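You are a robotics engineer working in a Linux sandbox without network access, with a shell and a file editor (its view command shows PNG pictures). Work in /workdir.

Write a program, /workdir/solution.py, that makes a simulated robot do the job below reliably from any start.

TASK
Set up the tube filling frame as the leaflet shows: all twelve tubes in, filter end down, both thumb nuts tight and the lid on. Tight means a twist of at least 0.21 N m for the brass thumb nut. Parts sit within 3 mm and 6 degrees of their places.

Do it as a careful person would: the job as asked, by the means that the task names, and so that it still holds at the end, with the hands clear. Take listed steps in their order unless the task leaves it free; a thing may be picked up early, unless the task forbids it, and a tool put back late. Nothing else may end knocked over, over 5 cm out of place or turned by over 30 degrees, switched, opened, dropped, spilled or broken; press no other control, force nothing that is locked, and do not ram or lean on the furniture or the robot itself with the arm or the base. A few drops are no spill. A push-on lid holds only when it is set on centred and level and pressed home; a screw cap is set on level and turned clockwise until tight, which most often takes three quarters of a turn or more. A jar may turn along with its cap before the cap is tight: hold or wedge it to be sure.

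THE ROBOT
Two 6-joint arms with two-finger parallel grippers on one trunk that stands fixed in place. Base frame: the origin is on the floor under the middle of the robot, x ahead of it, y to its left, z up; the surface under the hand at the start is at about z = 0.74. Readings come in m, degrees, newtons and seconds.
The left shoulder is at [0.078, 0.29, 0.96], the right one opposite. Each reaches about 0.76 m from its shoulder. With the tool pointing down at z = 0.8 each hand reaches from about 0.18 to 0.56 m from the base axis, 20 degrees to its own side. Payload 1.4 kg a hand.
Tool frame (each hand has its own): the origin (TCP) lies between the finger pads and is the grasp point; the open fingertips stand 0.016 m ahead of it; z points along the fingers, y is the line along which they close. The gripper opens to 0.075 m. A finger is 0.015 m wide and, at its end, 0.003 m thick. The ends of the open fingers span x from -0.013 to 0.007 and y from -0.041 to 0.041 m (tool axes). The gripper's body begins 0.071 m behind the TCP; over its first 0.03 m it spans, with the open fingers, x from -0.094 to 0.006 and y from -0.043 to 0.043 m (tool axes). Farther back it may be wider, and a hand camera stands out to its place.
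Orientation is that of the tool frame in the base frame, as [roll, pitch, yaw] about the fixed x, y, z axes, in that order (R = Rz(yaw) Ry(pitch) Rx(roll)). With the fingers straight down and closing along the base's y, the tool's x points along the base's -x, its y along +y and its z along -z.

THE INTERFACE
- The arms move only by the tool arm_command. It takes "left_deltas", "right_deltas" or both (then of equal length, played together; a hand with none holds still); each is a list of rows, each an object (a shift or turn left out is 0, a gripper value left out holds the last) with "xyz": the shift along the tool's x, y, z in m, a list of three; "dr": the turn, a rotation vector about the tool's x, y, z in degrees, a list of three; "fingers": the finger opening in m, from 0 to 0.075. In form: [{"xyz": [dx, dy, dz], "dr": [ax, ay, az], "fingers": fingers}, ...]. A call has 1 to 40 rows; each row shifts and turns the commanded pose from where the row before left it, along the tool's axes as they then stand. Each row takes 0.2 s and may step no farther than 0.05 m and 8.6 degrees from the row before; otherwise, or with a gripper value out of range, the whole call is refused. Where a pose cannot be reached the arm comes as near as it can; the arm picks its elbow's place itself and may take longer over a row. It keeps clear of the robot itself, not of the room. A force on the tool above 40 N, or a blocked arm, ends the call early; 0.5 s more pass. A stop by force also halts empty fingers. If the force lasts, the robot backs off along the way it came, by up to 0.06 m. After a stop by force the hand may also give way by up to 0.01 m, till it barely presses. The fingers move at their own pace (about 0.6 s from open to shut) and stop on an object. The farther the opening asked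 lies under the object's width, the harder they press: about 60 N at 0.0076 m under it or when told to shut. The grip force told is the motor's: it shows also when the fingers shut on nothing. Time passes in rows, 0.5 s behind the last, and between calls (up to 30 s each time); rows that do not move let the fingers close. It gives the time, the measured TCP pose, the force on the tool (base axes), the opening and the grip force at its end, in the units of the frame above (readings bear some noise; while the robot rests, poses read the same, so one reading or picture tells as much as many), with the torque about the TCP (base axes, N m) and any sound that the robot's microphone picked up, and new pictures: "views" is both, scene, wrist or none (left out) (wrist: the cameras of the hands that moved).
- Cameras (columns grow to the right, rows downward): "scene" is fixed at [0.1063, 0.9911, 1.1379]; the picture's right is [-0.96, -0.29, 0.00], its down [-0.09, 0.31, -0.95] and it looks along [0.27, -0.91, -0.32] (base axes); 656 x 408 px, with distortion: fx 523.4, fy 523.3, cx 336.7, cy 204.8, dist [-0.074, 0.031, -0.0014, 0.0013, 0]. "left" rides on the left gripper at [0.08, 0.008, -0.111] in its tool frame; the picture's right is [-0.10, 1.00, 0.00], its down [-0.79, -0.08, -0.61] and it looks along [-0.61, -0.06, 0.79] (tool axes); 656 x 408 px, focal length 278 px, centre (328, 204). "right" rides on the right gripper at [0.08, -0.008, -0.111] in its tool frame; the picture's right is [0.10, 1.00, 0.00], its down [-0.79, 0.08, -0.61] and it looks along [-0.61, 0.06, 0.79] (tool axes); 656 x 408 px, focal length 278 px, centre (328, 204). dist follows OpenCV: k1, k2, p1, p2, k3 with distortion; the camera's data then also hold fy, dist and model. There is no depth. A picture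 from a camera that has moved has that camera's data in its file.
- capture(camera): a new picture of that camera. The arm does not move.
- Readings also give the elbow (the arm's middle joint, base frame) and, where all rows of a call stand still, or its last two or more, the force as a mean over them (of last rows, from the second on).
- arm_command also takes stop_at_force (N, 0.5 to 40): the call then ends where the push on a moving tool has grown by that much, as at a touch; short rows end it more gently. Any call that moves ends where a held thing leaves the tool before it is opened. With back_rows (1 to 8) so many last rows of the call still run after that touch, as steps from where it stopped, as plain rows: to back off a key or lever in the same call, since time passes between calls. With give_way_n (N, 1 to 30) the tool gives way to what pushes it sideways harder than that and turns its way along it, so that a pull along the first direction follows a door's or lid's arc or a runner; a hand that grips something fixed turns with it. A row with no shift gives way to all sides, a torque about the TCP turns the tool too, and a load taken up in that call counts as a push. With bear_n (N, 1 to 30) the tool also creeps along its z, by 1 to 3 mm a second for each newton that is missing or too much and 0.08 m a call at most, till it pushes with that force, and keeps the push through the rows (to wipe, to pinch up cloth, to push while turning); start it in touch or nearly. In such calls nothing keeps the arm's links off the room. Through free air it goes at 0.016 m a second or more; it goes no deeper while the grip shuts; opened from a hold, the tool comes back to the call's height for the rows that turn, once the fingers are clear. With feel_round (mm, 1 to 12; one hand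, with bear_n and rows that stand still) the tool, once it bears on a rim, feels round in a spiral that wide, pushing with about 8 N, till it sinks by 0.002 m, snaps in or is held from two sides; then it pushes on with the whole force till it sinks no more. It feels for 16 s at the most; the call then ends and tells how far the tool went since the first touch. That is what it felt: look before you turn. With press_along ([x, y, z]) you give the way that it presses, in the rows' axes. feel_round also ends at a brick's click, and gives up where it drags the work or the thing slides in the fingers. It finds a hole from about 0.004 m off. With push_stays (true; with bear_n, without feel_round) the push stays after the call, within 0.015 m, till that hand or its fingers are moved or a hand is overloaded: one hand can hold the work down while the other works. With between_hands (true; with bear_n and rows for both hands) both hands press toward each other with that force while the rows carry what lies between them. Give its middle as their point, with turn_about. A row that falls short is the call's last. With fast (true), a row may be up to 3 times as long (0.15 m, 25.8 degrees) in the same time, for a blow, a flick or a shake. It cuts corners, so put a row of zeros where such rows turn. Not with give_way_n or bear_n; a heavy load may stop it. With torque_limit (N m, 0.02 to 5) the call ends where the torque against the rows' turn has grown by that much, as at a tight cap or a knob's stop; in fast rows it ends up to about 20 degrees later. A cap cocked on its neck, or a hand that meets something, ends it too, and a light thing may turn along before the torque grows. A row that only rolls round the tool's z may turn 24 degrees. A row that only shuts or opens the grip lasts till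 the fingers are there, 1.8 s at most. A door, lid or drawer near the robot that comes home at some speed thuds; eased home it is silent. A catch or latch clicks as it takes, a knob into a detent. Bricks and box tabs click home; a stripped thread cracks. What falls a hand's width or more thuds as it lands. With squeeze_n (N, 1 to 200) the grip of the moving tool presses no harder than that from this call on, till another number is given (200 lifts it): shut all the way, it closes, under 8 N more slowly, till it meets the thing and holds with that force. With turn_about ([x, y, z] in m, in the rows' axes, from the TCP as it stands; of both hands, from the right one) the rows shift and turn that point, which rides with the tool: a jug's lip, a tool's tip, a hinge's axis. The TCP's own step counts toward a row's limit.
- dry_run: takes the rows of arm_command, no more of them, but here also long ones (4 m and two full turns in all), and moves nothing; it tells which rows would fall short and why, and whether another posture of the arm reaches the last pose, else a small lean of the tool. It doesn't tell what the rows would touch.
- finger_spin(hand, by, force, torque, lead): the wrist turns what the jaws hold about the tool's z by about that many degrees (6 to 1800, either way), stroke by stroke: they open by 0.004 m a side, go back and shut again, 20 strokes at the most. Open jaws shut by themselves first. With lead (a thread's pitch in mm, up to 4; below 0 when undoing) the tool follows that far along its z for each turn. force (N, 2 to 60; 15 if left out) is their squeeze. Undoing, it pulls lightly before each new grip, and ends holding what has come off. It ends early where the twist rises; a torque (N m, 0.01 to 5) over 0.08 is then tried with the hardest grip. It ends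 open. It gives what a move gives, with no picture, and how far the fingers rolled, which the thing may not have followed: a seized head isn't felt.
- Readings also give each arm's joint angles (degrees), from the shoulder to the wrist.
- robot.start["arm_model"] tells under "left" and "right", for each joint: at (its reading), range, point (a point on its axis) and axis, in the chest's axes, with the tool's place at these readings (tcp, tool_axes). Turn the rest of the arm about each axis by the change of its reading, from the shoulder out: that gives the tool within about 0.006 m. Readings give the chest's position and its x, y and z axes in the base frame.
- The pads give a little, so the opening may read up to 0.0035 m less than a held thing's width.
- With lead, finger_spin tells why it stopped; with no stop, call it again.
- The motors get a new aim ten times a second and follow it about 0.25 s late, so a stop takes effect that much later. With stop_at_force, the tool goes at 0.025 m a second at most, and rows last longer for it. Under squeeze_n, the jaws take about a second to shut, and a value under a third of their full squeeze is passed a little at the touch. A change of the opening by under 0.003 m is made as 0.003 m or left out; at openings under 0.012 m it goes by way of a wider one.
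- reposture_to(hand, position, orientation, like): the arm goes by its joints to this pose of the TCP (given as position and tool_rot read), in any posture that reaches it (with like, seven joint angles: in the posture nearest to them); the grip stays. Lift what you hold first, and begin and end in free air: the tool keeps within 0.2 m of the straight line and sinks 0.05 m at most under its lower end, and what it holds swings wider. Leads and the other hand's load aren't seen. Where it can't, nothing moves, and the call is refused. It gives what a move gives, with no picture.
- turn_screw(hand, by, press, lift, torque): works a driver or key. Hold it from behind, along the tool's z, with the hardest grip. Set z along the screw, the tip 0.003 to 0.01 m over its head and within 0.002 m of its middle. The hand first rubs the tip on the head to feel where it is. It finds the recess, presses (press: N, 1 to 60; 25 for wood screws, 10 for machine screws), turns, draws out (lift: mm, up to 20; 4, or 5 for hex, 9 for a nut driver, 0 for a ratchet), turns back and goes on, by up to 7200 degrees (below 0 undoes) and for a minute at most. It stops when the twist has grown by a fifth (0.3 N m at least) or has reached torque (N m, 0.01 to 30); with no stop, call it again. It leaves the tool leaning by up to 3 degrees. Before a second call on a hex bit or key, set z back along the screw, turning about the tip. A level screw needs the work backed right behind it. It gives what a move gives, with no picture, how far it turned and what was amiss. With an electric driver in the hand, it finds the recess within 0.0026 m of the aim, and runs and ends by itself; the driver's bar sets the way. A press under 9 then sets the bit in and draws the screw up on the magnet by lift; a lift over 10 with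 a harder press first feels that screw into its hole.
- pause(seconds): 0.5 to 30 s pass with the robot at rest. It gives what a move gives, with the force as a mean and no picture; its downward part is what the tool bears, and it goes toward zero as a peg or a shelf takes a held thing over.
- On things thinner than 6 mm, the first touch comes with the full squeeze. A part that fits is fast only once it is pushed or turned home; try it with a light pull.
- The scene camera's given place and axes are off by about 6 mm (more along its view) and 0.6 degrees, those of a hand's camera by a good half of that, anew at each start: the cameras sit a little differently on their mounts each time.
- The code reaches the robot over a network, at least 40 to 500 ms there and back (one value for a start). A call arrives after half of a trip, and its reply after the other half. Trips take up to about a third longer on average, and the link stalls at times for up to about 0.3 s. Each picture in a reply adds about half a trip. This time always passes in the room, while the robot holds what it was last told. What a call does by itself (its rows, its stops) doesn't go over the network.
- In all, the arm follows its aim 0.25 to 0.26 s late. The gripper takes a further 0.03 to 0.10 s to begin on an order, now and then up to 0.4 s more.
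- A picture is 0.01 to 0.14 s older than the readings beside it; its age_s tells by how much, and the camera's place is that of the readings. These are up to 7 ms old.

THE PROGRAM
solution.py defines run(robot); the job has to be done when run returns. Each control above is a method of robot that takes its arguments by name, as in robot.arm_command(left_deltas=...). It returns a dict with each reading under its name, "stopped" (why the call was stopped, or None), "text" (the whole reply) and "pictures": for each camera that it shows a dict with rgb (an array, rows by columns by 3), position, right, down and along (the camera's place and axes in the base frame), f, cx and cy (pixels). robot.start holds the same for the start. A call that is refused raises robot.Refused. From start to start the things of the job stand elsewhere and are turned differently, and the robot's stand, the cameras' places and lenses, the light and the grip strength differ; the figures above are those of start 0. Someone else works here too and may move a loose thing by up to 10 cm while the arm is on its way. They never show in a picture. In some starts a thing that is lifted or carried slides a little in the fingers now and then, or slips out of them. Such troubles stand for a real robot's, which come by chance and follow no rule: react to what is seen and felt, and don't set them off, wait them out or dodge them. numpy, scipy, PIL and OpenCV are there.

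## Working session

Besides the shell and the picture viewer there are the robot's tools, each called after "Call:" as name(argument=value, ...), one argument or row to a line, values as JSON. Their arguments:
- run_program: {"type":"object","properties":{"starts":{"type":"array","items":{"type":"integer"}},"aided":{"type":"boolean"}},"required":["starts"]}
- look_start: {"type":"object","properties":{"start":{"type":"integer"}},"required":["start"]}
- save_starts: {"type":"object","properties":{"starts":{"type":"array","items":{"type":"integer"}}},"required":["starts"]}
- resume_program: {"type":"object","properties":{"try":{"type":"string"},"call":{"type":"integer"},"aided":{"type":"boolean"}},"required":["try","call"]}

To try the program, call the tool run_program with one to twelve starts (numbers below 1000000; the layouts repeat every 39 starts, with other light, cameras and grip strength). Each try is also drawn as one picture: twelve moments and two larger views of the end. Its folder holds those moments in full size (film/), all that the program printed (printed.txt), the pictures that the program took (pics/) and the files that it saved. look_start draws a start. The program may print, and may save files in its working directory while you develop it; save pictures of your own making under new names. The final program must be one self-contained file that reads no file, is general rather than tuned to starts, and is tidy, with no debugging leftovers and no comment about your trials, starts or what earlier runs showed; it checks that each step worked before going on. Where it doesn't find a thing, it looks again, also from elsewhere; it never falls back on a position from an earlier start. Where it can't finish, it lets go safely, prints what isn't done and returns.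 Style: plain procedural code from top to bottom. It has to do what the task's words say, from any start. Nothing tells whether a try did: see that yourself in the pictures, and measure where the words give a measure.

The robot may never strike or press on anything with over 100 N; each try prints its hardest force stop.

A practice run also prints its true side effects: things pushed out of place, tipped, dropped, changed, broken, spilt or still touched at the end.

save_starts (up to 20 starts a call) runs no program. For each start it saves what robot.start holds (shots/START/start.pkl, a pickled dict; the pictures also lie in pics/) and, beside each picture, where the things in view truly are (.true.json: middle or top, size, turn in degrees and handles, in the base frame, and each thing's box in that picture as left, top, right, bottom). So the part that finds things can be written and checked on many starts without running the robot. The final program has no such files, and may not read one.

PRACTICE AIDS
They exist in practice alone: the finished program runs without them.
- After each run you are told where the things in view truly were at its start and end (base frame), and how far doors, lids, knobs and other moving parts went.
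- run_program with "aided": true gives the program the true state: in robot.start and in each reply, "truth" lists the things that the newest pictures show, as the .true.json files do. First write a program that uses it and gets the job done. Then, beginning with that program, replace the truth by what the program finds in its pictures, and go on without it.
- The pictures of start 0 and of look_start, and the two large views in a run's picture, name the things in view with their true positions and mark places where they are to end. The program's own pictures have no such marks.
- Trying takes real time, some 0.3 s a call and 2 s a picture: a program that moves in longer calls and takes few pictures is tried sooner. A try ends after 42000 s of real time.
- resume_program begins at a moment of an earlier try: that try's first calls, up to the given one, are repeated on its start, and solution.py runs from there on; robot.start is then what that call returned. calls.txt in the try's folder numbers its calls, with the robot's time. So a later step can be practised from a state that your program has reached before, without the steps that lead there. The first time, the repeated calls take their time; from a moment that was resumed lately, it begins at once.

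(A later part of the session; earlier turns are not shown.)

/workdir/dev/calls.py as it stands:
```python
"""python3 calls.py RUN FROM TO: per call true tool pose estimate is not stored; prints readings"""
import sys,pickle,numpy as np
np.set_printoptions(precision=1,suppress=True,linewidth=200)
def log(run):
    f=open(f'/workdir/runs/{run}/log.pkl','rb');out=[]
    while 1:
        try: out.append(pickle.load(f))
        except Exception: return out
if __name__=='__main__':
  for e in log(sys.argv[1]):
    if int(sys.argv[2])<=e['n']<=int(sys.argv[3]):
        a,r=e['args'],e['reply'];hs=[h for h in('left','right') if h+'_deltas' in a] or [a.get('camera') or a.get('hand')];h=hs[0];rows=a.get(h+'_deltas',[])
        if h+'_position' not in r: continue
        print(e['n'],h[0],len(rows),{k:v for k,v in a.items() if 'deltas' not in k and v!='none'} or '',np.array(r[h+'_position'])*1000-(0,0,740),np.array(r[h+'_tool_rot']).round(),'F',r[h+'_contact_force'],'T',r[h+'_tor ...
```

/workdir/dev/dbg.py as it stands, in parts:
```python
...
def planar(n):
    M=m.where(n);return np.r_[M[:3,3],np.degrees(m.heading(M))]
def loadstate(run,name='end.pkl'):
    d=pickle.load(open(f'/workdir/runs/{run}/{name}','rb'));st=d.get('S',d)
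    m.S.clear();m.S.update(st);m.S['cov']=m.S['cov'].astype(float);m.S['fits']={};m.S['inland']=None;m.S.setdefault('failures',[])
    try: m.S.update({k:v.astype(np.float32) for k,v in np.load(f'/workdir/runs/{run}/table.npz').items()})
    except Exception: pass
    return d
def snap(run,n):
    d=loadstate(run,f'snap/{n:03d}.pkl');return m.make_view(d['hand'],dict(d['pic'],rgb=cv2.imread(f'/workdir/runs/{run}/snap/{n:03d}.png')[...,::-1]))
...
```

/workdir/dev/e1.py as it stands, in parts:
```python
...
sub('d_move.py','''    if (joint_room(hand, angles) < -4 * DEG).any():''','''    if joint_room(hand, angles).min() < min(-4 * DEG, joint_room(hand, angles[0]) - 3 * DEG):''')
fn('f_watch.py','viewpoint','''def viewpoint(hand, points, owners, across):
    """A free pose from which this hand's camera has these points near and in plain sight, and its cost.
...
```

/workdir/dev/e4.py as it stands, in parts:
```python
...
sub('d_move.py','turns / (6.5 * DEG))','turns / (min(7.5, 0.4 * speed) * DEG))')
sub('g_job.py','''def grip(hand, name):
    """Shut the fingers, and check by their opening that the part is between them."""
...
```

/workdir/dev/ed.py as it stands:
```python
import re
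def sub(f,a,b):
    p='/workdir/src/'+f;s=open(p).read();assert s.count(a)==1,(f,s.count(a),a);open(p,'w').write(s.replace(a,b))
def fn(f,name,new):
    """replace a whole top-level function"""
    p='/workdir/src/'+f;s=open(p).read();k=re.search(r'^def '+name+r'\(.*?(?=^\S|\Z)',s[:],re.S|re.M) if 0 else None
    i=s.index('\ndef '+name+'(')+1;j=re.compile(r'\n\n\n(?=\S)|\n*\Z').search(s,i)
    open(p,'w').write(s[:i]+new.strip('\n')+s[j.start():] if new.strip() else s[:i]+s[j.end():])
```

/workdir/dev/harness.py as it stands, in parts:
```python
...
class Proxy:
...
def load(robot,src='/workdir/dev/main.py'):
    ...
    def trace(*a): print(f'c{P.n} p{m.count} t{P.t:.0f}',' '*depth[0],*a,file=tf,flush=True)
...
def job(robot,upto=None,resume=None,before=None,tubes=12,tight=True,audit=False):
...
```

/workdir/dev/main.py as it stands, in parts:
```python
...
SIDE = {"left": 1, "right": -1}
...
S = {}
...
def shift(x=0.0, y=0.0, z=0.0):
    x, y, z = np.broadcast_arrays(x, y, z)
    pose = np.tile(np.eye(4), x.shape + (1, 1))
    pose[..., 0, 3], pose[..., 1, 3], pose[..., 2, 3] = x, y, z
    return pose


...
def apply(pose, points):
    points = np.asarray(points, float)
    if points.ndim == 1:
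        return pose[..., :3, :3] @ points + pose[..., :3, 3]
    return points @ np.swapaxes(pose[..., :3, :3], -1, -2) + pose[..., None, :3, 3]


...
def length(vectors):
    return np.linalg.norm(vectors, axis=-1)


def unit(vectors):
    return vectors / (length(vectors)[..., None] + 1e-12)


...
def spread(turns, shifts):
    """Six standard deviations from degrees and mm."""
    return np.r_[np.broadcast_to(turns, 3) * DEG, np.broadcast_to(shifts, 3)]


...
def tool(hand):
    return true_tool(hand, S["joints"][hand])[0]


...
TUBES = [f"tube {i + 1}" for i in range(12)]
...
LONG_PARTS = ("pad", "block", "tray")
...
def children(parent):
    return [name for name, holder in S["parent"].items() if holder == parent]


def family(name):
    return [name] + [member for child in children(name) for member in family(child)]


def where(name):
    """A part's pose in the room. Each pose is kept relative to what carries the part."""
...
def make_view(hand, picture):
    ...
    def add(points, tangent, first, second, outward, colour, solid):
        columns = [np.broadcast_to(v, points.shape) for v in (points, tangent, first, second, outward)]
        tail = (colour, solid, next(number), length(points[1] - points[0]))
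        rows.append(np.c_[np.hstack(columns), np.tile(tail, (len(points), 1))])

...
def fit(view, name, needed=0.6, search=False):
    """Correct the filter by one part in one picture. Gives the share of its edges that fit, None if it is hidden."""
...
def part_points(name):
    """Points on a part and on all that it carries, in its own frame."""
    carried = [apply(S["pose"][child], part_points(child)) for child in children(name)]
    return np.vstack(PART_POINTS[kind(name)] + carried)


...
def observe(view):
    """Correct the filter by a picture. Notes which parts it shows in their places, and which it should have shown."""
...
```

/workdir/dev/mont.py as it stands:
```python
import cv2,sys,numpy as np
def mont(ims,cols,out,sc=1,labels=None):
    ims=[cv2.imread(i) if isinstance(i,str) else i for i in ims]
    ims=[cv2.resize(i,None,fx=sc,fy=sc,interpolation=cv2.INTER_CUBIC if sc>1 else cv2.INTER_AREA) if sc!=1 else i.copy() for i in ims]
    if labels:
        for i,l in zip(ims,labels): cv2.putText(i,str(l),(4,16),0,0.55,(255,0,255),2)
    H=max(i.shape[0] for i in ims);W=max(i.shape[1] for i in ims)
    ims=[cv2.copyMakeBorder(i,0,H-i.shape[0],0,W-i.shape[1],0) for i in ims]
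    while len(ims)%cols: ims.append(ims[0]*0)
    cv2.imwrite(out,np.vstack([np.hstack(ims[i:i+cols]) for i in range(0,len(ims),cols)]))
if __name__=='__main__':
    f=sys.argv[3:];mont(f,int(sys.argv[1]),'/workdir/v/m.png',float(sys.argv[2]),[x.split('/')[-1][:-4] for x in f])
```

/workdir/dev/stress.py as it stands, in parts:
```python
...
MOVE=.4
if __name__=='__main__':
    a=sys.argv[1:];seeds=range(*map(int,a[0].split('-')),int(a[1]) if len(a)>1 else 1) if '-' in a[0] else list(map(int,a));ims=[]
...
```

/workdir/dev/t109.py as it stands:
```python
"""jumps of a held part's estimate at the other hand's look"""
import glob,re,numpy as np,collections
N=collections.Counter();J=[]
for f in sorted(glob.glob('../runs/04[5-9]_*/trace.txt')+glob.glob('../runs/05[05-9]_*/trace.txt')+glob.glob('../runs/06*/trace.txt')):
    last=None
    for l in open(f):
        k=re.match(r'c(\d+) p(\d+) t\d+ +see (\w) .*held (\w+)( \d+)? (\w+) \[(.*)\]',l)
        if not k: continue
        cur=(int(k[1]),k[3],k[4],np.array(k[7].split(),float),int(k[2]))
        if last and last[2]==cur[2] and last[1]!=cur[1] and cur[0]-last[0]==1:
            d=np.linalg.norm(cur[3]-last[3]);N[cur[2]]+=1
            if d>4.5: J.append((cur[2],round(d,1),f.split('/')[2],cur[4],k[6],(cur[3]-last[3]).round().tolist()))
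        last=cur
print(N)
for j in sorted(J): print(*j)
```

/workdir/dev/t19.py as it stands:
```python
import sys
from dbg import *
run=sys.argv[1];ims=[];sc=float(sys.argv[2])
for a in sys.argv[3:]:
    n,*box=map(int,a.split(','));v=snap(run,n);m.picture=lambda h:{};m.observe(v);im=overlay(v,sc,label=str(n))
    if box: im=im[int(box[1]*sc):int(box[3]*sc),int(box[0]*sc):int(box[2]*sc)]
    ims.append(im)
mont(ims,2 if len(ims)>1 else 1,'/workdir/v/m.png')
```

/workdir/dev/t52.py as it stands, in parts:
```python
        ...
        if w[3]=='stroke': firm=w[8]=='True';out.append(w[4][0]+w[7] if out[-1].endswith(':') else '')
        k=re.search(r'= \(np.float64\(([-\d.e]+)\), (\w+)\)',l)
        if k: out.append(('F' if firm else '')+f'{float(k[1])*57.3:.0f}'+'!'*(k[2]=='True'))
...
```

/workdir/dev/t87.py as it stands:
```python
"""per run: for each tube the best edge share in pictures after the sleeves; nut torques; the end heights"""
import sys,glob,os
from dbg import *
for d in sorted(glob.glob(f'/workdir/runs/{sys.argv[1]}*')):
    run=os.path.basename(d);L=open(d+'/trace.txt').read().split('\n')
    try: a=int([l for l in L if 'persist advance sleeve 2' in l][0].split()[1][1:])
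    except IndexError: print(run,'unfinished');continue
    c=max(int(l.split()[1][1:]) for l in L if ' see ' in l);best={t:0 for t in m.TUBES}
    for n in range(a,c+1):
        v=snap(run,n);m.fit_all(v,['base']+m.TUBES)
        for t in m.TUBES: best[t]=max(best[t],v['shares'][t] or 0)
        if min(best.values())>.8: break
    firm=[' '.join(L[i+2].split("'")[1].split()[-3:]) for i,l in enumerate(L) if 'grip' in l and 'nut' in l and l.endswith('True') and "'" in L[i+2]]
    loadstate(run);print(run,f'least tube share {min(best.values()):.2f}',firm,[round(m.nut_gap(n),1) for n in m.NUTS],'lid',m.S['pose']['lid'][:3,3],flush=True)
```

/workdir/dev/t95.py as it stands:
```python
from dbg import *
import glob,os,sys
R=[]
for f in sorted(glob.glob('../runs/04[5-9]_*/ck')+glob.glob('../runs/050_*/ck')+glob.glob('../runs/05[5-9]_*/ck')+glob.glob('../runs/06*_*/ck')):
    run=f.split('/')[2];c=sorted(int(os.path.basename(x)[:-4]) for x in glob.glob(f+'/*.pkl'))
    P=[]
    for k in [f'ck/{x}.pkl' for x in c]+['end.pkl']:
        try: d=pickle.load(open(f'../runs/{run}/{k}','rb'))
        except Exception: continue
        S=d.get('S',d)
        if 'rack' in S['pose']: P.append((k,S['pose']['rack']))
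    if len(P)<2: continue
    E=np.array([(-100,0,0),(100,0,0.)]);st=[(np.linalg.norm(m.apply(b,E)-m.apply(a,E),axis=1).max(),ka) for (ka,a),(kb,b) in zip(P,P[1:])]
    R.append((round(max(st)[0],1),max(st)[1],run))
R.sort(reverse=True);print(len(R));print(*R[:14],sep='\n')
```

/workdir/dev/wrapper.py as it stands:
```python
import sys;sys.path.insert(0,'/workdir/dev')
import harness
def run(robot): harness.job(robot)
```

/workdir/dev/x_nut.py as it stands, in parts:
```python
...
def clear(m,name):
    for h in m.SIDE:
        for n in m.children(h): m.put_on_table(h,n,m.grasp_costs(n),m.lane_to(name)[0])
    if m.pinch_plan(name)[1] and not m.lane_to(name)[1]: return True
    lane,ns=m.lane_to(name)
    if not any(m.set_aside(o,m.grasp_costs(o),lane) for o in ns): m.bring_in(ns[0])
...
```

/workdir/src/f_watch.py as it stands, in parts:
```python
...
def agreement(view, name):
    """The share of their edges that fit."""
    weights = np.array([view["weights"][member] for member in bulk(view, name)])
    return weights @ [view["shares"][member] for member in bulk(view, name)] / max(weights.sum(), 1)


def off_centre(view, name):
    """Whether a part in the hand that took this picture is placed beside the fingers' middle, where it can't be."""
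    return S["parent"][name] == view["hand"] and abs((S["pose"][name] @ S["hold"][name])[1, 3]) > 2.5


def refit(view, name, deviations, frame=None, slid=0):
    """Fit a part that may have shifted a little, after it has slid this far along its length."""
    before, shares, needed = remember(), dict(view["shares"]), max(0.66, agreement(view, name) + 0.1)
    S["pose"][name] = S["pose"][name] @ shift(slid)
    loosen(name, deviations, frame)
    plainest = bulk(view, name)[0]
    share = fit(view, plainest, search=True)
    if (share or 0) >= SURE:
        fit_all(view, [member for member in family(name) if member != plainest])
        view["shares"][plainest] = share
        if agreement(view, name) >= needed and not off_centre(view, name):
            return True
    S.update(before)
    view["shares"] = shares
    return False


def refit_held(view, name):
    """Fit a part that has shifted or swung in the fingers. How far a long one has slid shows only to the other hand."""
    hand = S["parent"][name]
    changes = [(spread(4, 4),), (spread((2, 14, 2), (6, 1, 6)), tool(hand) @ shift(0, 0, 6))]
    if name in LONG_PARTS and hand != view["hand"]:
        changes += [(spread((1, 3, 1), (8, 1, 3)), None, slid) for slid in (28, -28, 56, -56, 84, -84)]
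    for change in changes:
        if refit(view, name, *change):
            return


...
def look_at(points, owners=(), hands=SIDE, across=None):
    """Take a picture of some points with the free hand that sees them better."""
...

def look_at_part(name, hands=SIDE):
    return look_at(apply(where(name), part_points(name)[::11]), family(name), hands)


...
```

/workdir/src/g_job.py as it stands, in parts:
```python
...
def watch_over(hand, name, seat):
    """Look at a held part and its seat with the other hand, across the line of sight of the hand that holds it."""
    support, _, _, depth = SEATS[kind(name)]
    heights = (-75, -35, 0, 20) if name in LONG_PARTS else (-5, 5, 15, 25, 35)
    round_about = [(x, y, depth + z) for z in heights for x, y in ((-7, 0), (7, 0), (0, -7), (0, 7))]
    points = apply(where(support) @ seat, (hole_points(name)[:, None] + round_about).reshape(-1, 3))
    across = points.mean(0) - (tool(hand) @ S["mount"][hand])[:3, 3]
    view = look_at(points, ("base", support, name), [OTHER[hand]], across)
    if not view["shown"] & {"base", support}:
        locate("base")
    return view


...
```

```bash
cd /workdir/dev; export PYTHONPATH=.:$PYTHONPATH; cat > t110.py <<'E'
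"""t110.py RUN:a-b: replay, printing the held part's place in the hand"""
from dbg import *
import sys,glob
R=m.refit;LOG=[]
def refit(view,nm,*a,**k):
    b=view['shares'][nm];r=R(view,nm,*a,**k)
    if m.S['parent'][nm] in m.SIDE: LOG.append(f'refit {b:.2f}>{view["shares"][nm]:.2f}' if r else 'x')
    return r
m.refit=refit;m.picture=lambda h:{}
for a in sys.argv[1:]:
    run,r=a.split(':');run=glob.glob(f'../runs/0[456]*start{run}')[-1].split('/')[-1];r=list(map(int,r.split('-')));print(run)
    for n in range(r[0],r[-1]+1):
        v=snap(run,n);held=m.children('left')+m.children('right');LOG.clear()
        if not held: continue
        name=held[0];p0=m.S['pose'][name].copy();m.observe(v);p1=m.S['pose'][name]
        print(' ',n,'own' if v['hand']==m.S['parent'][name] else 'OTH',name,f"{v['shares'][name] or 0:.2f} w{v['weights'][name]:.0f}",p0[:3,3].round(),p1[:3,3].round(),*LOG)
E
python3 t110.py 340:105-108 335:104-107 336:168-171 336:179-182 346:110-114 350:154-157 350:173-177
```

```text
048_start340
  105 own tube 9 0.81 w27 [33. -0. 81.] [42.  1. 82.] refit 0.55>0.81
  106 OTH tube 9 0.82 w36 [37.  1. 79.] [47.  1. 72.] refit 0.18>0.82
  107 own tube 9 0.93 w36 [47.  1. 72.] [47.  0. 73.]
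  108 OTH tube 9 0.95 w41 [47.  0. 73.] [48.  0. 72.]
048_start335
  104 own tube 4 0.54 w32 [23.  0. 85.] [23.  0. 85.] x x
  105 OTH tube 4 0.78 w30 [ 38. -10.  80.] [ 26. -11.  88.] refit 0.59>0.78
  106 own tube 4 0.42 w48 [ 26. -11.  88.] [ 26. -11.  88.] x x
  107 OTH tube 4 0.86 w42 [ 26. -11.  88.] [26. -8. 87.]
048_start336
  168 OTH tube 1 0.87 w36 [22. -0. 85.] [22. -0. 85.]
  169 own tube 1 0.56 w17 [22. -0. 85.] [22. -0. 85.] x x
  170 OTH tube 1 0.77 w17 [22. -9. 85.] [26. -2. 85.] refit 0.37>0.77
  171 own tube 1 0.43 w24 [26. -2. 85.] [26. -2. 85.] x x
048_start336
  179 own tube 1 0.75 w13 [22. -1. 84.] [ 23. -10.  84.] refit 0.46>0.75
  180 OTH tube 1 0.71 w18 [ 23. -10.  84.] [ 39. -10.  86.]
  181 own tube 1 0.60 w19 [ 39. -10.  86.] [ 39. -10.  86.]
  182 own tube 1 0.67 w18 [ 39. -10.  86.] [ 39. -10.  86.]
049_start346
  110 OTH tube 3 0.98 w39 [22. -0. 86.] [22. -0. 86.]
  111 own tube 3 0.64 w30 [22. -0. 86.] [22. -0. 86.]
  112 OTH tube 3 0.93 w17 [ 6. -2. 89.] [18. -1. 74.]
  113 own tube 3 0.52 w33 [18. -1. 74.] [18. -1. 74.] x x
  114 OTH tube 3 0.70 w32 [18. -1. 74.] [18. -0. 72.]
049_start350
  154 OTH tube 1 0.91 w40 [22. -0. 86.] [22. -0. 86.]
  155 own tube 1 0.85 w19 [22. -0. 86.] [22. -0. 86.]
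  156 OTH tube 1 0.82 w37 [22.  7. 86.] [33.  7. 81.]
  157 own tube 1 0.64 w25 [33.  7. 81.] [33. 10. 81.]
049_start350
  173 own tube 1 0.01 w66 [52. 49. 96.] [52. 49. 96.] x x
  174 OTH tube 1 0.87 w47 [52. 49. 96.] [33. 50. 80.] x refit 0.41>0.87
  175 own tube 1 0.15 w66 [33. 50. 80.] [33. 50. 80.] x x
  176 OTH tube 1 0.90 w38 [33. 50. 80.] [20. 50. 89.] x refit 0.44>0.90
  177 OTH tube 1 0.88 w21 [20. 50. 89.] [27. 48. 91.] refit 0.16>0.88
```

```bash
cd /workdir/dev; export PYTHONPATH=.:$PYTHONPATH; grep -n "look_at_part(" ../src/*.py | cut -c1-150; python3 - <<'E'
from ed import *
sub('f_watch.py','''def refit(view, name, deviations, frame=None, slid=0):
    """Fit a part that may have shifted a little, after it has slid this far along its length."""
''','''def refit(view, name, deviations, frame=None, slid=0, witnesses=()):
    """Fit a part that may have shifted a little, after it has slid this far along its length.

    Witnesses are other pictures with their shares so far; these may not fall by much.
    """
''')
sub('f_watch.py','''        if agreement(view, name) >= needed and not off_centre(view, name):
            return True
''','''        if (agreement(view, name) >= needed and not off_centre(view, name)
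                and all((fit(other, name) or 0) > earlier - 0.1 for other, earlier in witnesses)):
            return True
''')
sub('f_watch.py','''    hand = S["parent"][name]
    changes = [(spread(4, 4),), (spread((2, 14, 2), (6, 1, 6)), tool(hand) @ shift(0, 0, 6))]
    if name in LONG_PARTS and hand != view["hand"]:
        changes += [(spread((1, 3, 1), (8, 1, 3)), None, slid) for slid in (28, -28, 56, -56, 84, -84)]
    for change in changes:
        if refit(view, name, *change):
            return
''','''    hand, witnesses = S["parent"][name], []
    changes = [(spread(4, 4),), (spread((2, 14, 2), (6, 1, 6)), tool(hand) @ shift(0, 0, 6))]
    if hand != view["hand"]:
        own = picture(hand)
        witnesses.append((own, fit(own, name) or 0))
        if name in LONG_PARTS:
            changes += [(spread((1, 3, 1), (8, 1, 3)), None, slid) for slid in (28, -28, 56, -56, 84, -84)]
    for change in changes:
        if refit(view, name, *change, witnesses=witnesses):
            return
''')
sub('g_job.py','''    if not view["shown"] & {"base", support}:
        watch_over(hand, name, seat)
    travel''','''    if S["failures"]:
        look_at_part(name)
    if not view["shown"] & {"base", support}:
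        watch_over(hand, name, seat)
    travel''')
sub('f_watch.py','''def look_at_part(name, hands=SIDE):
    return look_at(apply(where(name), part_points(name)[::11]), family(name), hands)''','''def look_at_part(name):
    return look_at(apply(where(name), part_points(name)[::11]), family(name))''')
E
python3 -c "import build"; cat > t110.py <<'E'
"""t110.py RUN:a-b: replay, printing the held part's place in the hand"""
from dbg import *
import sys,glob
R=m.refit;LOG=[];NOW=[]
def refit(view,nm,*a,**k):
    b=view['shares'][nm];r=R(view,nm,*a,**k)
    if m.S['parent'][nm] in m.SIDE: LOG.append((f'refit {b:.2f}>{view["shares"][nm]:.2f}' if r else 'x')+''.join(f'(w{e:.2f})' for _,e in k.get('witnesses',())))
    return r
def picture(h):
    run,n,v=NOW
    if h==v['hand']: return {}
    for k in range(n-1,n-5,-1):
        d=pickle.load(open(f'/workdir/runs/{run}/snap/{k:03d}.pkl','rb'))
        if d['hand']==h:
            w=m.make_view(h,dict(d['pic'],rgb=cv2.imread(f'/workdir/runs/{run}/snap/{k:03d}.png')[...,::-1]));return w
m.refit=refit;m.picture=picture
def replay(run,n):
    v=snap(run,n);held=m.children('left')+m.children('right');LOG.clear();NOW[:]=run,n,v
    if not held: return
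    name=held[0];p0=m.S['pose'][name].copy();m.observe(v);p1=m.S['pose'][name]
    return ' '.join(map(str,(n,'own' if v['hand']==m.S['parent'][name] else 'OTH',name,f"{v['shares'][name] or 0:.2f} w{v['weights'][name]:.0f}",p0[:3,3].round(),p1[:3,3].round(),*LOG)))
if __name__=='__main__':
  for a in sys.argv[1:]:
    run,r=a.split(':');run=glob.glob(f'../runs/0[456]*start{run}')[-1].split('/')[-1];r=list(map(int,r.split('-')));print(run)
    for n in range(r[0],r[-1]+1): print('  ',replay(run,n))
E
python3 t110.py 1127:139 340:106 335:105 336:170 350:174 350:176-177 1039:57-62; grep -n "block" ../runs/050_start1039/trace.txt | grep "see r" | cut -c1-110 | head -8
```

```text
../src/f_watch.py:128:def look_at_part(name, hands=SIDE):
../src/f_watch.py:141:    if any(name in look_at_part(name)["shown"] for _ in range(2)):
../src/g_job.py:75:    if name not in observe(view)["shown"] | view["hidden"] and name not in look_at_part(name)["shown"]:
056_start1127
   139 OTH tube 7 0.59 w20 [22. -0. 86.] [22. -0. 86.] x(w0.95) x(w0.95)
048_start340
   106 OTH tube 9 0.97 w36 [37.  1. 79.] [47.  0. 72.] refit 0.18>0.97(w0.79)
048_start335
   105 OTH tube 4 0.59 w30 [ 38. -10.  80.] [ 38. -10.  80.] x(w0.58) x(w0.58)
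048_start336
   170 OTH tube 1 0.37 w17 [22. -9. 85.] [22. -9. 85.] x(w0.47) x(w0.47)
049_start350
   174 OTH tube 1 0.87 w47 [52. 49. 96.] [33. 50. 80.] x(w0.00) refit 0.41>0.87(w0.00)
049_start350
   176 OTH tube 1 0.90 w38 [33. 50. 80.] [20. 50. 89.] x(w0.33) refit 0.44>0.90(w0.33)
   177 OTH tube 1 0.88 w21 [20. 50. 89.] [27. 48. 91.] refit 0.16>0.88(w0.33)
050_start1039
   57 own block 0.76 w201 [ 9. -1. 22.] [ 7. -0. 24.] refit 0.41>0.76
   58 OTH block 0.80 w140 [ 7. -0. 24.] [-49.  -0.  19.] x(w0.75) x(w0.75) refit 0.30>0.80(w0.75)
   59 own block 0.76 w194 [ 7. -0. 24.] [ 7. -0. 24.]
   60 OTH block 0.79 w143 [ 7. -0. 24.] [-49.  -0.  19.] x(w0.76) x(w0.76) refit 0.41>0.79(w0.76)
   61 own block 0.76 w193 [ 7. -0. 24.] [ 7. -0. 24.]
   62 own block 0.75 w193 [ 7. -0. 24.] [ 7. -0. 24.]
104:c195 p53 t458      see r 14 bad: block t1 t5  held block BAD [401.3  72.3 179.3]
108:c200 p55 t462       see r 13 bad: block t1 tray  held block BAD [405.6  69.4 153.7]
113:c204 p58 t467       see r 13 bad: block tray  held block BAD [405.5  66.9 140. ]
117:c209 p60 t473       see r 13 bad: block t5 t8 tray  held block BAD [406.5  68.9 155.5]
124:c221 p65 t483       see r 13 bad: block tray  held block BAD [403.4  68.6 142.7]
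128:c226 p67 t488       see r 15 bad: block tray  held block BAD [406.2  69.3 155.6]
132:c228 p69 t491       see r 13 bad: block tray  held block BAD [406.7  68.3 141.5]
136:c234 p71 t497       see r 14 bad: block t5 tray  held block BAD [405.7  69.4 156.3]
```

```bash
cd /workdir/dev; export PYTHONPATH=.:$PYTHONPATH; grep -n "def job" -A42 harness.py; cat x_lie.py | head -30
```

```text
95:def job(robot,upto=None,resume=None,before=None,tubes=12,tight=True,audit=False):
96-    m,P=load(robot)
97-    if resume: restore(m,P,*resume)
98-    else: m.begin(P)
99-    if upto: m.STEPS=m.STEPS[:m.STEPS.index(upto)+1]
100-    m.STEPS=[x for x in m.STEPS if x not in m.TUBES[tubes:] and (tight or not x.startswith('tight'))]
101-    m.print=lambda *a:m.trace('PRINT',' '.join(map(str,a))[:50])
102-    try:
103-        if before: before(m,P)
104-        if audit and 'lid' in m.STEPS:
105-            m.STEPS.remove('lid');m.assemble(m.done);m.STEPS.append('lid')
106-            try: do_audit(m,'nut 1')
107-            except RuntimeError as e: m.trace('AUDITFAIL',e);m.recover()
108-        m.assemble(m.done)
109-        for h in m.SIDE: m.withdraw(h)
110-    except RuntimeError as e: print('FAILED',e)
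111-    except Exception: print(traceback.format_exc()[-900:])
112-    save(m);print('done to',m.done[-1:],P.n,'calls',round(P.t),'s',round(time.process_time()),'cpu',sum('Trying' in l for l in open('trace.txt')),'retries',resource.getrusage(0).ru_maxrss>>10,'MB')
113-    return m,P
import numpy as np
def before(m,P):
    n='sleeve 1';g=np.random.default_rng(1);m.clear_doubts()
    for k in range(9):
        try:
            m.clear_doubts()
            if m.where(n)[2,2]>.9: print('standing');break
            c,h,gr=m.relay_plan(n,m.grasp_costs(n))
            if h is None: print('no plan');break
            try:
                if not m.pick(h,n,gr): continue
            except RuntimeError as e:
                print(k,'alarm',e);m.recover()
                if not m.carrier(n): continue
            H=m.S['hold'][n];Q=m.inverse(m.S['pose'][n]);m.observe(m.picture(h));Q=m.inverse(m.S['pose'][n])
            print(k,'T',round(np.degrees(np.arccos(-H[2,2]))),'open',round(m.S['opening'][h],1),(m.to_step(m.inverse(H)@Q)*np.r_[[57.3]*3,1,1,1]).round(1),'dz',round((m.where(n)@Q)[2,3]-(m.where(n)@H)[2,3],1))
            if k==8: m.put_on_table(h,n,m.grasp_costs(n));print('up',n in m.S['doubted']);break
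            for _ in range(500):
                spot=m.flat(g.uniform(420,560),g.uniform(430,520),g.uniform(-90,90)*m.DEG)@m.shift(35.5,0,11)@m.turn(1,-90*m.DEG)
                sp=[s for s in (spot,spot@m.turn(2,np.pi)) if m.table_costs(h,n,s,H[None],m.obstacles([n]))[0,0]<5]
                if not sp: continue
                old=m.remember();m.set_pose(n,None,sp[0],m.on_table(1,1));ok=m.relay_plan(n,m.grasp_costs(n))[1];m.S.update(old)
                if ok: break
            spot=sp[0];m.travel(h,m.above(h,spot@Q,22));m.come_down(h,spot@Q,1.5);m.let_go(h,n,None,spot,m.on_table(4,4))
        except RuntimeError as e: print(k,'X',e);m.recover()
    raise RuntimeError('end')
```

```bash
cd /workdir/dev; export PYTHONPATH=.:$PYTHONPATH; cat > x_false.py <<'E'
"""practice only: gives a held part a false estimate along its own camera's line of sight, once a part"""
import numpy as np
def before(m,P):
    put,seen,g=m.put_in_frame,set(),np.random.default_rng(3)
    def put_in_frame(hand,name):
        if name not in seen and (name in m.TUBES[::2]+['sleeve 1','nut 1']):
            seen.add(name);p=m.S['pose'][name];way=m.unit(m.S['mount'][hand][:3,3]-p[:3,3]);d=g.uniform(12,22)*(.6 if name=='nut 1' else 1)
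            m.S['pose'][name]=m.shift(*d*way)@p;m.trace('INJECT',name,round(d))
        return put(hand,name)
    m.put_in_frame=put_in_frame
E
cat > ../solution.py <<'E'
import sys;sys.path.insert(0,'/workdir/dev')
import harness,x_false
def run(robot): harness.job(robot,upto='nut 1',before=x_false.before)
E
sed -n 1,200p sim.py | grep -n "def \|__main__" | head; python3 stress.py 324 | cut -c1-200
```

```text
6:def first(run):
10:def dry(run,verbose=0,mutate=None):
17:    def observe(v): v.update(shown=set(m.PARTS),hidden=set());S['doubted'].clear();return v
19:    def grip(h,n,f=0): R.r[h+'_opening']=m.WIDTH[m.kind(n)]/1000;S['opening'][h]=m.WIDTH[m.kind(n)]
21:    def wrap(name,f):
23:        def g(*a,**k):
35:    def let_go(h,n,par,pose,dev): S['drop']=max(0,round(m.where(n)[2,3]-pose[2,3]));return o(h,n,par,pose,dev)
52:if __name__=='__main__':
324:195L0+nut 146 19s 254M 388c tow:base96 st2.2 l:pad(drop5) l:block(drop11) l:sleeve 1 r:sleeve 2 tow:tray120 r:tray r:nut 1 l:nut 2 l40 l37 r:lid
```

Call:
run_program(
  starts=[1127,1131,1132],
)

```text
start 1127: the program ran to its end; ended at 1242 s after 616 calls; force stops 0; side effects: none; picture: runs/057_start1127/film.png
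truly, at the start (base frame, m): filling frame base middle [0.495, 0.112, 0.816], turned -75.0 degrees; red rubber pad middle [0.763, 0.419, 0.744], turned 93.0 degrees; white tube block middle [0.512, 0.455, 0.755], turned -84.0 degrees; cork-tipped tube middle [0.43, 0.462, 0.796], turned -95.0 degrees; cork-tipped tube middle [0.428, 0.43, 0.796], turned -95.0 degrees; cork-tipped tube middle [0.425, 0.398, 0.796], turned -95.0 degrees; cork-tipped tube middle [0.422, 0.366, 0.796], turned -95.0 degrees; cork-tipped tube middle [0.419, 0.334, 0.796], turned -95.0 degrees; cork-tipped tube middle [0.416, 0.302, 0.796], turned -95.0 degrees; cork-tipped tube middle [0.395, 0.465, 0.796], turned -95.0 degrees; cork-tipped tube middle [0.392, 0.433, 0.796], turned -95.0 degrees; cork-tipped tube middle [0.389, 0.401, 0.796], turned -95.0 degrees; cork-tipped tube middle [0.386, 0.369, 0.796], turned -95.0 degrees; cork-tipped tube middle [0.383, 0.337, 0.796], turned -95.0 degrees; cork-tipped tube middle [0.381, 0.306, 0.796], turned -95.0 degrees; black sleeve middle [0.589, -0.138, 0.775], turned 61.0 degrees
truly, at the end (base frame, m): filling frame base middle [0.379, 0.043, 0.816], turned -113.0 degrees; red rubber pad middle [0.379, 0.043, 0.76], turned -113.0 degrees; white tube block middle [0.379, 0.043, 0.779], turned 67.0 degrees; cork-tipped tube middle [0.393, 0.113, 0.814], turned -128.0 degrees; cork-tipped tube middle [0.382, 0.087, 0.814], turned -113.0 degrees; cork-tipped tube middle [0.371, 0.061, 0.814], turned -67.0 degrees; cork-tipped tube middle [0.419, 0.102, 0.814], turned -93.0 degrees; cork-tipped tube middle [0.35, 0.009, 0.814], turned -112.0 degrees; cork-tipped tube middle [0.408, 0.076, 0.814], turned -67.0 degrees; cork-tipped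 tube middle [0.36, 0.036, 0.814], turned -113.0 degrees; cork-tipped tube middle [0.397, 0.05, 0.814], turned -112.0 degrees; cork-tipped tube middle [0.339, -0.016, 0.814], turned -124.0 degrees; cork-tipped tube middle [0.386, 0.025, 0.814], turned -127.0 degrees; cork-tipped tube middle [0.375, -0.001, 0.814], turned 154.0 degrees; cork-tipped tube middle [0.364, -0.027, 0.814], turned -143.0 degrees; black sleeve middle [0.335, -0.06, 0.83], turned 111.0 degrees
done to ['nut 1'] 616 calls 1242 s 82 cpu 5 retries 334 MB

start 1131: the program ran to its end; ended at 1190 s after 520 calls; force stops 0; side effects: none; picture: runs/057_start1131/film.png
truly, at the start (base frame, m): filling frame base middle [0.391, -0.006, 0.816], turned -179.0 degrees; red rubber pad middle [0.568, 0.364, 0.744], turned -100.0 degrees; white tube block middle [0.447, 0.34, 0.755], turned -98.0 degrees; cork-tipped tube middle [0.317, 0.347, 0.796], turned -81.0 degrees; cork-tipped tube middle [0.322, 0.315, 0.796], turned -81.0 degrees; cork-tipped tube middle [0.326, 0.284, 0.796], turned -81.0 degrees; cork-tipped tube middle [0.331, 0.252, 0.796], turned -81.0 degrees; cork-tipped tube middle [0.336, 0.221, 0.796], turned -81.0 degrees; cork-tipped tube middle [0.341, 0.189, 0.796], turned -81.0 degrees; cork-tipped tube middle [0.281, 0.342, 0.796], turned -81.0 degrees; cork-tipped tube middle [0.286, 0.31, 0.796], turned -81.0 degrees; cork-tipped tube middle [0.291, 0.278, 0.796], turned -81.0 degrees; cork-tipped tube middle [0.296, 0.247, 0.796], turned -81.0 degrees; cork-tipped tube middle [0.301, 0.215, 0.796], turned -81.0 degrees; cork-tipped tube middle [0.306, 0.183, 0.796], turned -81.0 degrees; black sleeve middle [0.399, 0.164, 0.775], turned 71.0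 degrees
truly, at the end (base frame, m): filling frame base middle [0.381, 0.044, 0.816], turned -156.0 degrees; red rubber pad middle [0.381, 0.044, 0.76], turned 24.0 degrees; white tube block middle [0.381, 0.044, 0.779], turned -156.0 degrees; cork-tipped tube middle [0.374, 0.025, 0.814], turned -170.0 degrees; cork-tipped tube middle [0.349, 0.014, 0.814], turned 129.0 degrees; cork-tipped tube middle [0.389, 0.062, 0.814], turned -51.0 degrees; cork-tipped tube middle [0.362, 0.051, 0.814], turned -154.0 degrees; cork-tipped tube middle [0.337, 0.04, 0.814], turned -156.0 degrees; cork-tipped tube middle [0.311, 0.028, 0.814], turned -126.0 degrees; cork-tipped tube middle [0.451, 0.059, 0.814], turned 159.0 degrees; cork-tipped tube middle [0.425, 0.048, 0.814], turned -141.0 degrees; cork-tipped tube middle [0.439, 0.085, 0.814], turned -126.0 degrees; cork-tipped tube middle [0.4, 0.036, 0.814], turned -127.0 degrees; cork-tipped tube middle [0.414, 0.074, 0.814], turned -145.0 degrees; cork-tipped tube middle [0.323, 0.002, 0.814], turned -141.0 degrees; black sleeve middle [0.483, 0.089, 0.829], turned 75.0 degrees
done to ['nut 1'] 520 calls 1190 s 67 cpu 8 retries 296 MB

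start 1132: the program ran to its end; ended at 1364 s after 509 calls; force stops 0; side effects: none; picture: runs/057_start1132/film.png
truly, at the start (base frame, m): filling frame base middle [0.406, 0.12, 0.816], turned -12.0 degrees; red rubber pad middle [0.622, 0.271, 0.744], turned -90.0 degrees; white tube block middle [0.449, 0.402, 0.755], turned -99.0 degrees; cork-tipped tube middle [0.318, 0.404, 0.796], turned -81.0 degrees; cork-tipped tube middle [0.323, 0.372, 0.796], turned -81.0 degrees; cork-tipped tube middle [0.328, 0.341, 0.796], turned -81.0 degrees; cork-tipped tube middle [0.332, 0.309, 0.796], turned -81.0 degrees; cork-tipped tube middle [0.337, 0.277, 0.796], turned -81.0 degrees; cork-tipped tube middle [0.342, 0.246, 0.796], turned -81.0 degrees; cork-tipped tube middle [0.282, 0.398, 0.796], turned -81.0 degrees; cork-tipped tube middle [0.287, 0.367, 0.796], turned -81.0 degrees; cork-tipped tube middle [0.292, 0.335, 0.796], turned -81.0 degrees; cork-tipped tube middle [0.297, 0.304, 0.796], turned -81.0 degrees; cork-tipped tube middle [0.302, 0.272, 0.796], turned -81.0 degrees; cork-tipped tube middle [0.306, 0.24, 0.796], turned -81.0 degrees; black sleeve middle [0.427, -0.294, 0.775], turned 18.0 degrees
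truly, at the end (base frame, m): filling frame base middle [0.384, 0.068, 0.816], turned 9.0 degrees; red rubber pad middle [0.384, 0.068, 0.76], turned -171.0 degrees; white tube block middle [0.384, 0.068, 0.779], turned -170.0 degrees; cork-tipped tube middle [0.34, 0.074, 0.814], turned 175.0 degrees; cork-tipped tube middle [0.368, 0.079, 0.814], turned -80.0 degrees; cork-tipped tube middle [0.395, 0.084, 0.814], turned -80.0 degrees; cork-tipped tube middle [0.345, 0.047, 0.814], turned -96.0 degrees; cork-tipped tube middle [0.317, 0.043, 0.814], turned -83.0 degrees; cork-tipped tube middle [0.313, 0.07, 0.814], turned -145.0 degrees; cork-tipped tube middle [0.4, 0.056, 0.814], turned 139.0 degrees; cork-tipped tube middle [0.451, 0.093, 0.814], turned -171.0 degrees; cork-tipped tube middle [0.455, 0.065, 0.814], turned -126.0 degrees; cork-tipped tube middle [0.427, 0.061, 0.814], turned 160.0 degrees; cork-tipped tube middle [0.423, 0.089, 0.814], turned 174.0 degrees; cork-tipped tube middle [0.373, 0.051, 0.814], turned 140.0 degrees; black sleeve middle [0.273, 0.05, 0.829], turned 135.0 degrees
done to ['nut 1'] 509 calls 1363 s 68 cpu 7 retries 316 MB
```

```bash
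cd /workdir; cp dev/wrapper.py solution.py; cd runs; for d in 057*; do echo "== $d"; grep -E "INJECT|RAISE|let_go" $d/trace.txt | awk '/INJECT/{printf "\n%s %s %s %s:", $1,$5,$6,$7; on=1; next} on&&/RAISE/{printf " [%s %s %s %s %s %s]",$5,$6,$7,$8,$9,$10} on&&/let_go/{printf " done %s",$1; on=0} END{print ""}'; done
```

```text
== 057_start1127

c309 tube 1 13: [the left hand has met something] done c338
c348 tube 3 14: done c376
c386 tube 5 20: [the left hand has met something] done c403
c434 tube 7 18: [the left hand has met something] done c452
c463 tube 9 13: [the left hand has met something] done c481
c492 tube 11 16: [the left hand has met something] done c511
c521 sleeve 1 17: done c541
c596 nut 1 8: done c610
== 057_start1131

c225 tube 11 13: [the left hand has met something] [the left hand has met something] done c247
c257 tube 9 14: [the left hand has met something] [the left hand has met something] done c287
c297 tube 7 20: [the left hand has met something] done c319
c348 tube 5 18: [the left hand has met something] done c363
c373 tube 3 13: [the left hand has met something] done c400
c410 tube 1 16: [the left hand has met something] done c425
c435 sleeve 1 17: done c450
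c504 nut 1 8: done c514
== 057_start1132

c102 tube 5 13: [the left hand has met something] done c116
c126 tube 3 14: [the left hand has met something] [the left hand has met something] done c150
c160 tube 7 20: [the left hand has met something] done c180
c190 tube 9 18: [the left hand has met something] done c211
c221 tube 1 13: [the left hand has met something] done c243
c252 tube 11 16: [the left hand has met something] done c278
c411 sleeve 1 17: done c425
c488 nut 1 8: done c503
```

```bash
cd /workdir/dev; export PYTHONPATH=.:$PYTHONPATH; timeout 500 python3 t87.py 056 | sed 's/np.float64//g' | cut -c1-150; python3 t95.py | grep 056; cd ../runs; sed -n 56,70p 056_start1108/trace.txt | cut -c1-140; echo; sed -n 520,540p 056_start1128/trace.txt | cut -c1-140
```

```text
056_start1092 least tube share 0.83 ['0.32 0.43 0.52', '0.32 0.43 0.49'] [(-0.4), (0.1)] lid [-0.15 -0.23 16.07]
056_start1093 least tube share 0.81 ['0.37 0.48 0.54', '0.31 0.45 0.41'] [(0.1), (0.1)] lid [ 0.3  -0.51 16.74]
056_start1095 least tube share 0.94 ['0.38 0.52 0.41', '0.40 0.48'] [(-0.1), (-0.3)] lid [-0.05 -0.48 16.37]
056_start1098 least tube share 0.85 ['0.36 0.49 0.54', '0.32 0.42 0.54'] [(-0.3), (0.4)] lid [ 0.25  0.81 16.24]
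056_start1100 least tube share 0.85 ['0.32 0.43 0.50', '0.39 0.49 0.55'] [(-0.1), (0.1)] lid [ 0.25  0.17 17.02]
056_start1108 least tube share 0.81 ['0.37 0.46 0.57', '0.39 0.48 0.46'] [(0.1), (-0.2)] lid [-0.02 -0.46 15.98]
056_start1109 least tube share 0.87 ['0.34 0.44 0.55', '0.29 0.45 0.49'] [(-0.2), (0.2)] lid [-0.04 -0.93 16.24]
056_start1118 least tube share 0.95 ['0.35 0.46 0.51', '0.34 0.48 0.58'] [(-0.2), (0.2)] lid [-0.06  0.86 16.68]
056_start1121 least tube share 0.80 ['0.36 0.48 0.51', '0.29 0.45 0.52'] [(-0.1), (0.0)] lid [-0.11  0.02 15.79]
056_start1127 unfinished
056_start1128 least tube share 0.86 ['0.39 0.45 0.55', '0.32 0.46 0.58'] [(0.0), (0.0)] lid [-0.2  -0.02 16.29]
056_start1130 least tube share 0.86 ['0.38 0.51 0.43', '0.29 0.47 0.47'] [(0.1), (-0.5)] lid [-0.7  -0.66 15.98]
(np.float64(8.2), 'ck/210.pkl', '056_start1130')
(np.float64(6.7), 'ck/248.pkl', '056_start1121')
(np.float64(6.0), 'ck/279.pkl', '056_start1109')
c94 p37 t247       see r 14 bad: t10 t4 t5 t7  held pad ok [363.  122.1 139.6]
c94 p37 t247      err pad [  0.5  -0.3 -12. ] side 0.6 top -11.4 F [-1.7  0.1 -0.1]
c94 p37 t247     err pad [  0.5  -0.3 -12. ] side 0.6 top -11.4 F [-1.7  0.1 -0.1]
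c95 p37 t253    let_go left pad base <363,123,17> #6
c97 p38 t257      see l 10 bad:  
c97 p38 t257  persist advance block
c97 p38 t257   pick left block (<2,0,22>,<2,0,22>)
c98 p39 t264     see l 10 bad:  
c99 p39 t267    RAISE the left hand has met something
c99 p39 t267   PRINT Trying again: the left hand has met something
c99 p39 t267   recover
c101 p39 t270   pick left block (<2,0,22>,<2,0,22>)
c102 p40 t271    detect ({}) block [460.7 403.5] 130
c102 p40 t271     = 0.98
c102 p40 t271     see l 10 bad:  

c721 p241 t1533      err nut [-0.4  0.4  2.2] side 0.6 top 2.2 F [5.9 0.5 0.5]
c722 p242 t1536      see r 15 bad: nut1  held nut 1 BAD [ 455.5 -130.4  144.9]
c723 p243 t1539      see l 6 bad:   held nut 1 ok [ 459.3 -131.3  147.4]
c723 p243 t1539     watch_over right nut 1 <112,0,141>
c724 p244 t1541       see l 5 bad: block  held nut 1 ok [ 458.6 -130.8  147.1]
c724 p244 t1541      err nut [-0.4 -2.1 -4.7] side 2.1 top -4.7 F [-0.7  0.2  0.7]
c728 p245 t1547      see r 14 bad: pad  held nut 1 ok [ 459.4 -126.   154.4]
c728 p245 t1547     watch_over right nut 1 <112,0,141>
c729 p246 t1550       see l 4 bad:   held nut 1 ok [ 458.8 -126.2  154.7]
c729 p246 t1550     RAISE the right arm can't reach there
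c729 p246 t1550   PRINT Trying again: the right arm can't reach there
c729 p246 t1550   recover
c731 p246 t1554   put_in_frame right nut 1
c732 p247 t1558     see r 4 bad:   held nut 1 ok [ 460.3 -130.7  173.8]
c733 p247 t1560    thread right nut 1 <112,0,141>
c737 p248 t1564      see r 4 bad:   held nut 1 ok [ 458.3 -131.2  154.8]
c737 p248 t1564     watch_over right nut 1 <112,0,141>
c738 p249 t1570       see l 14 bad:   held nut 1 ok [ 458.4 -130.7  154.9]
c740 p250 t1572      see r 4 bad:   held nut 1 ok [ 459.3 -130.4  155.7]
c742 p251 t1573      see r 4 bad:   held nut 1 ok [ 458.9 -129.8  155.6]
c742 p251 t1573      err nut [ 0.1 -0.   3.5] side 0.1 top 3.5 F [-0.4 -0.1 -0.7]
```

```bash
cd /workdir/dev; export PYTHONPATH=.:$PYTHONPATH; python3 calls.py 056_start1108 97 103 | cut -c1-170; python3 - <<'E'
from dbg import *
for n in (17,38,39,40,41):
    loadstate('056_start1108',f'snap/{n:03d}.pkl');print(n,planar('block'))
E
python3 t19.py 056_start1108 1 39 40; sed -n 68,76p ../runs/056_start1108/trace.txt | cut -c1-120
```

```text
97 l 8 {'views': 'wrist'} [371.1 122.1 120.8] [-180.   -1. -178.] F [1.0, -0.2, -2.6] T [-0.02, 0.02, 0.04] o74.7 0.1 
98 l 28 {'views': 'wrist'} [469.  404.7 105.8] [-180.    0.  -94.] F [0.1, 0.5, 2.2] T [-0.05, 0.04, 0.0] o74.7 0.0 
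99 l 10  [462.8 404.5  43.6] [180.  -0. -94.] F [-0.3, 1.1, 15.4] T [0.06, 0.6, -0.13] o74.7 0.1 
100 l 7  [465.1 403.5 103.9] [180.  -0. -94.] F [0.0, 0.6, -2.0] T [0.01, -0.02, -0.05] o74.7 0.2 
101 r 2  [ 380.3 -107.3  237.9] [-177.   53. -128.] F [1.4, 0.3, 0.6] T [-0.03, 0.04, -0.06] o0.0 42.4 
102 l 3 {'views': 'wrist'} [468.8 407.8 103.8] [-179.    0.  -94.] F [1.9, 0.8, 0.3] T [-0.07, -0.01, 0.04] o74.7 0.0 
103 l 28 {'views': 'wrist'} [433.3 341.6 100.7] [180.   0.  87.] F [4.0, -0.2, -1.8] T [0.06, 0.03, 0.07] o74.7 0.1 
17 [457.94 402.75   0.    87.06]
38 [460.72 403.49  -0.18  86.77]
39 [460.7  403.47  -0.17  86.78]
40 [460.72 403.49  -0.19  86.78]
41 [424.77 343.34  -0.03  87.56]
c102 p40 t271    detect ({}) block [460.7 403.5] 130
c102 p40 t271     = 0.98
c102 p40 t271     see l 10 bad:  
c102 p40 t271   pick left block (<-2,0,22>,<-2,0,22>)
c103 p41 t278     see l 13 bad:  
c107 p41 t285    grip left block
c108 p41 t287     = None open 55.8 grip 55.5 F [-4.9, 1.0, 4.5] T [-0.28, -0.2, -0.12]
c110 p42 t291     see l 11 bad:   held block ok [435.4 345.7  93.6]
c110 p42 t291   put_in_frame left block
```

View /workdir/v/m.png

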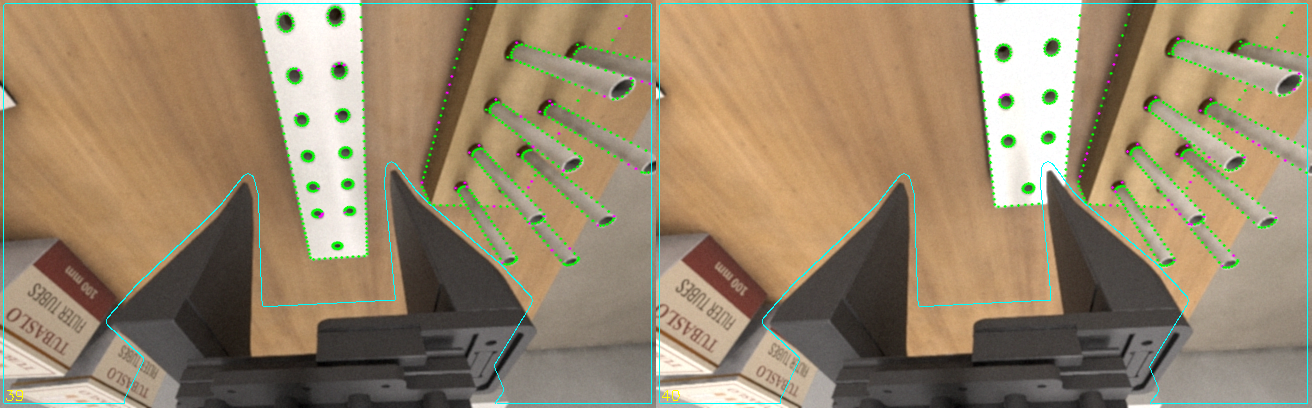

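```bash
cd /workdir; cat solution.py
```

```text
import sys;sys.path.insert(0,'/workdir/dev')
import harness
def run(robot): harness.job(robot)
```

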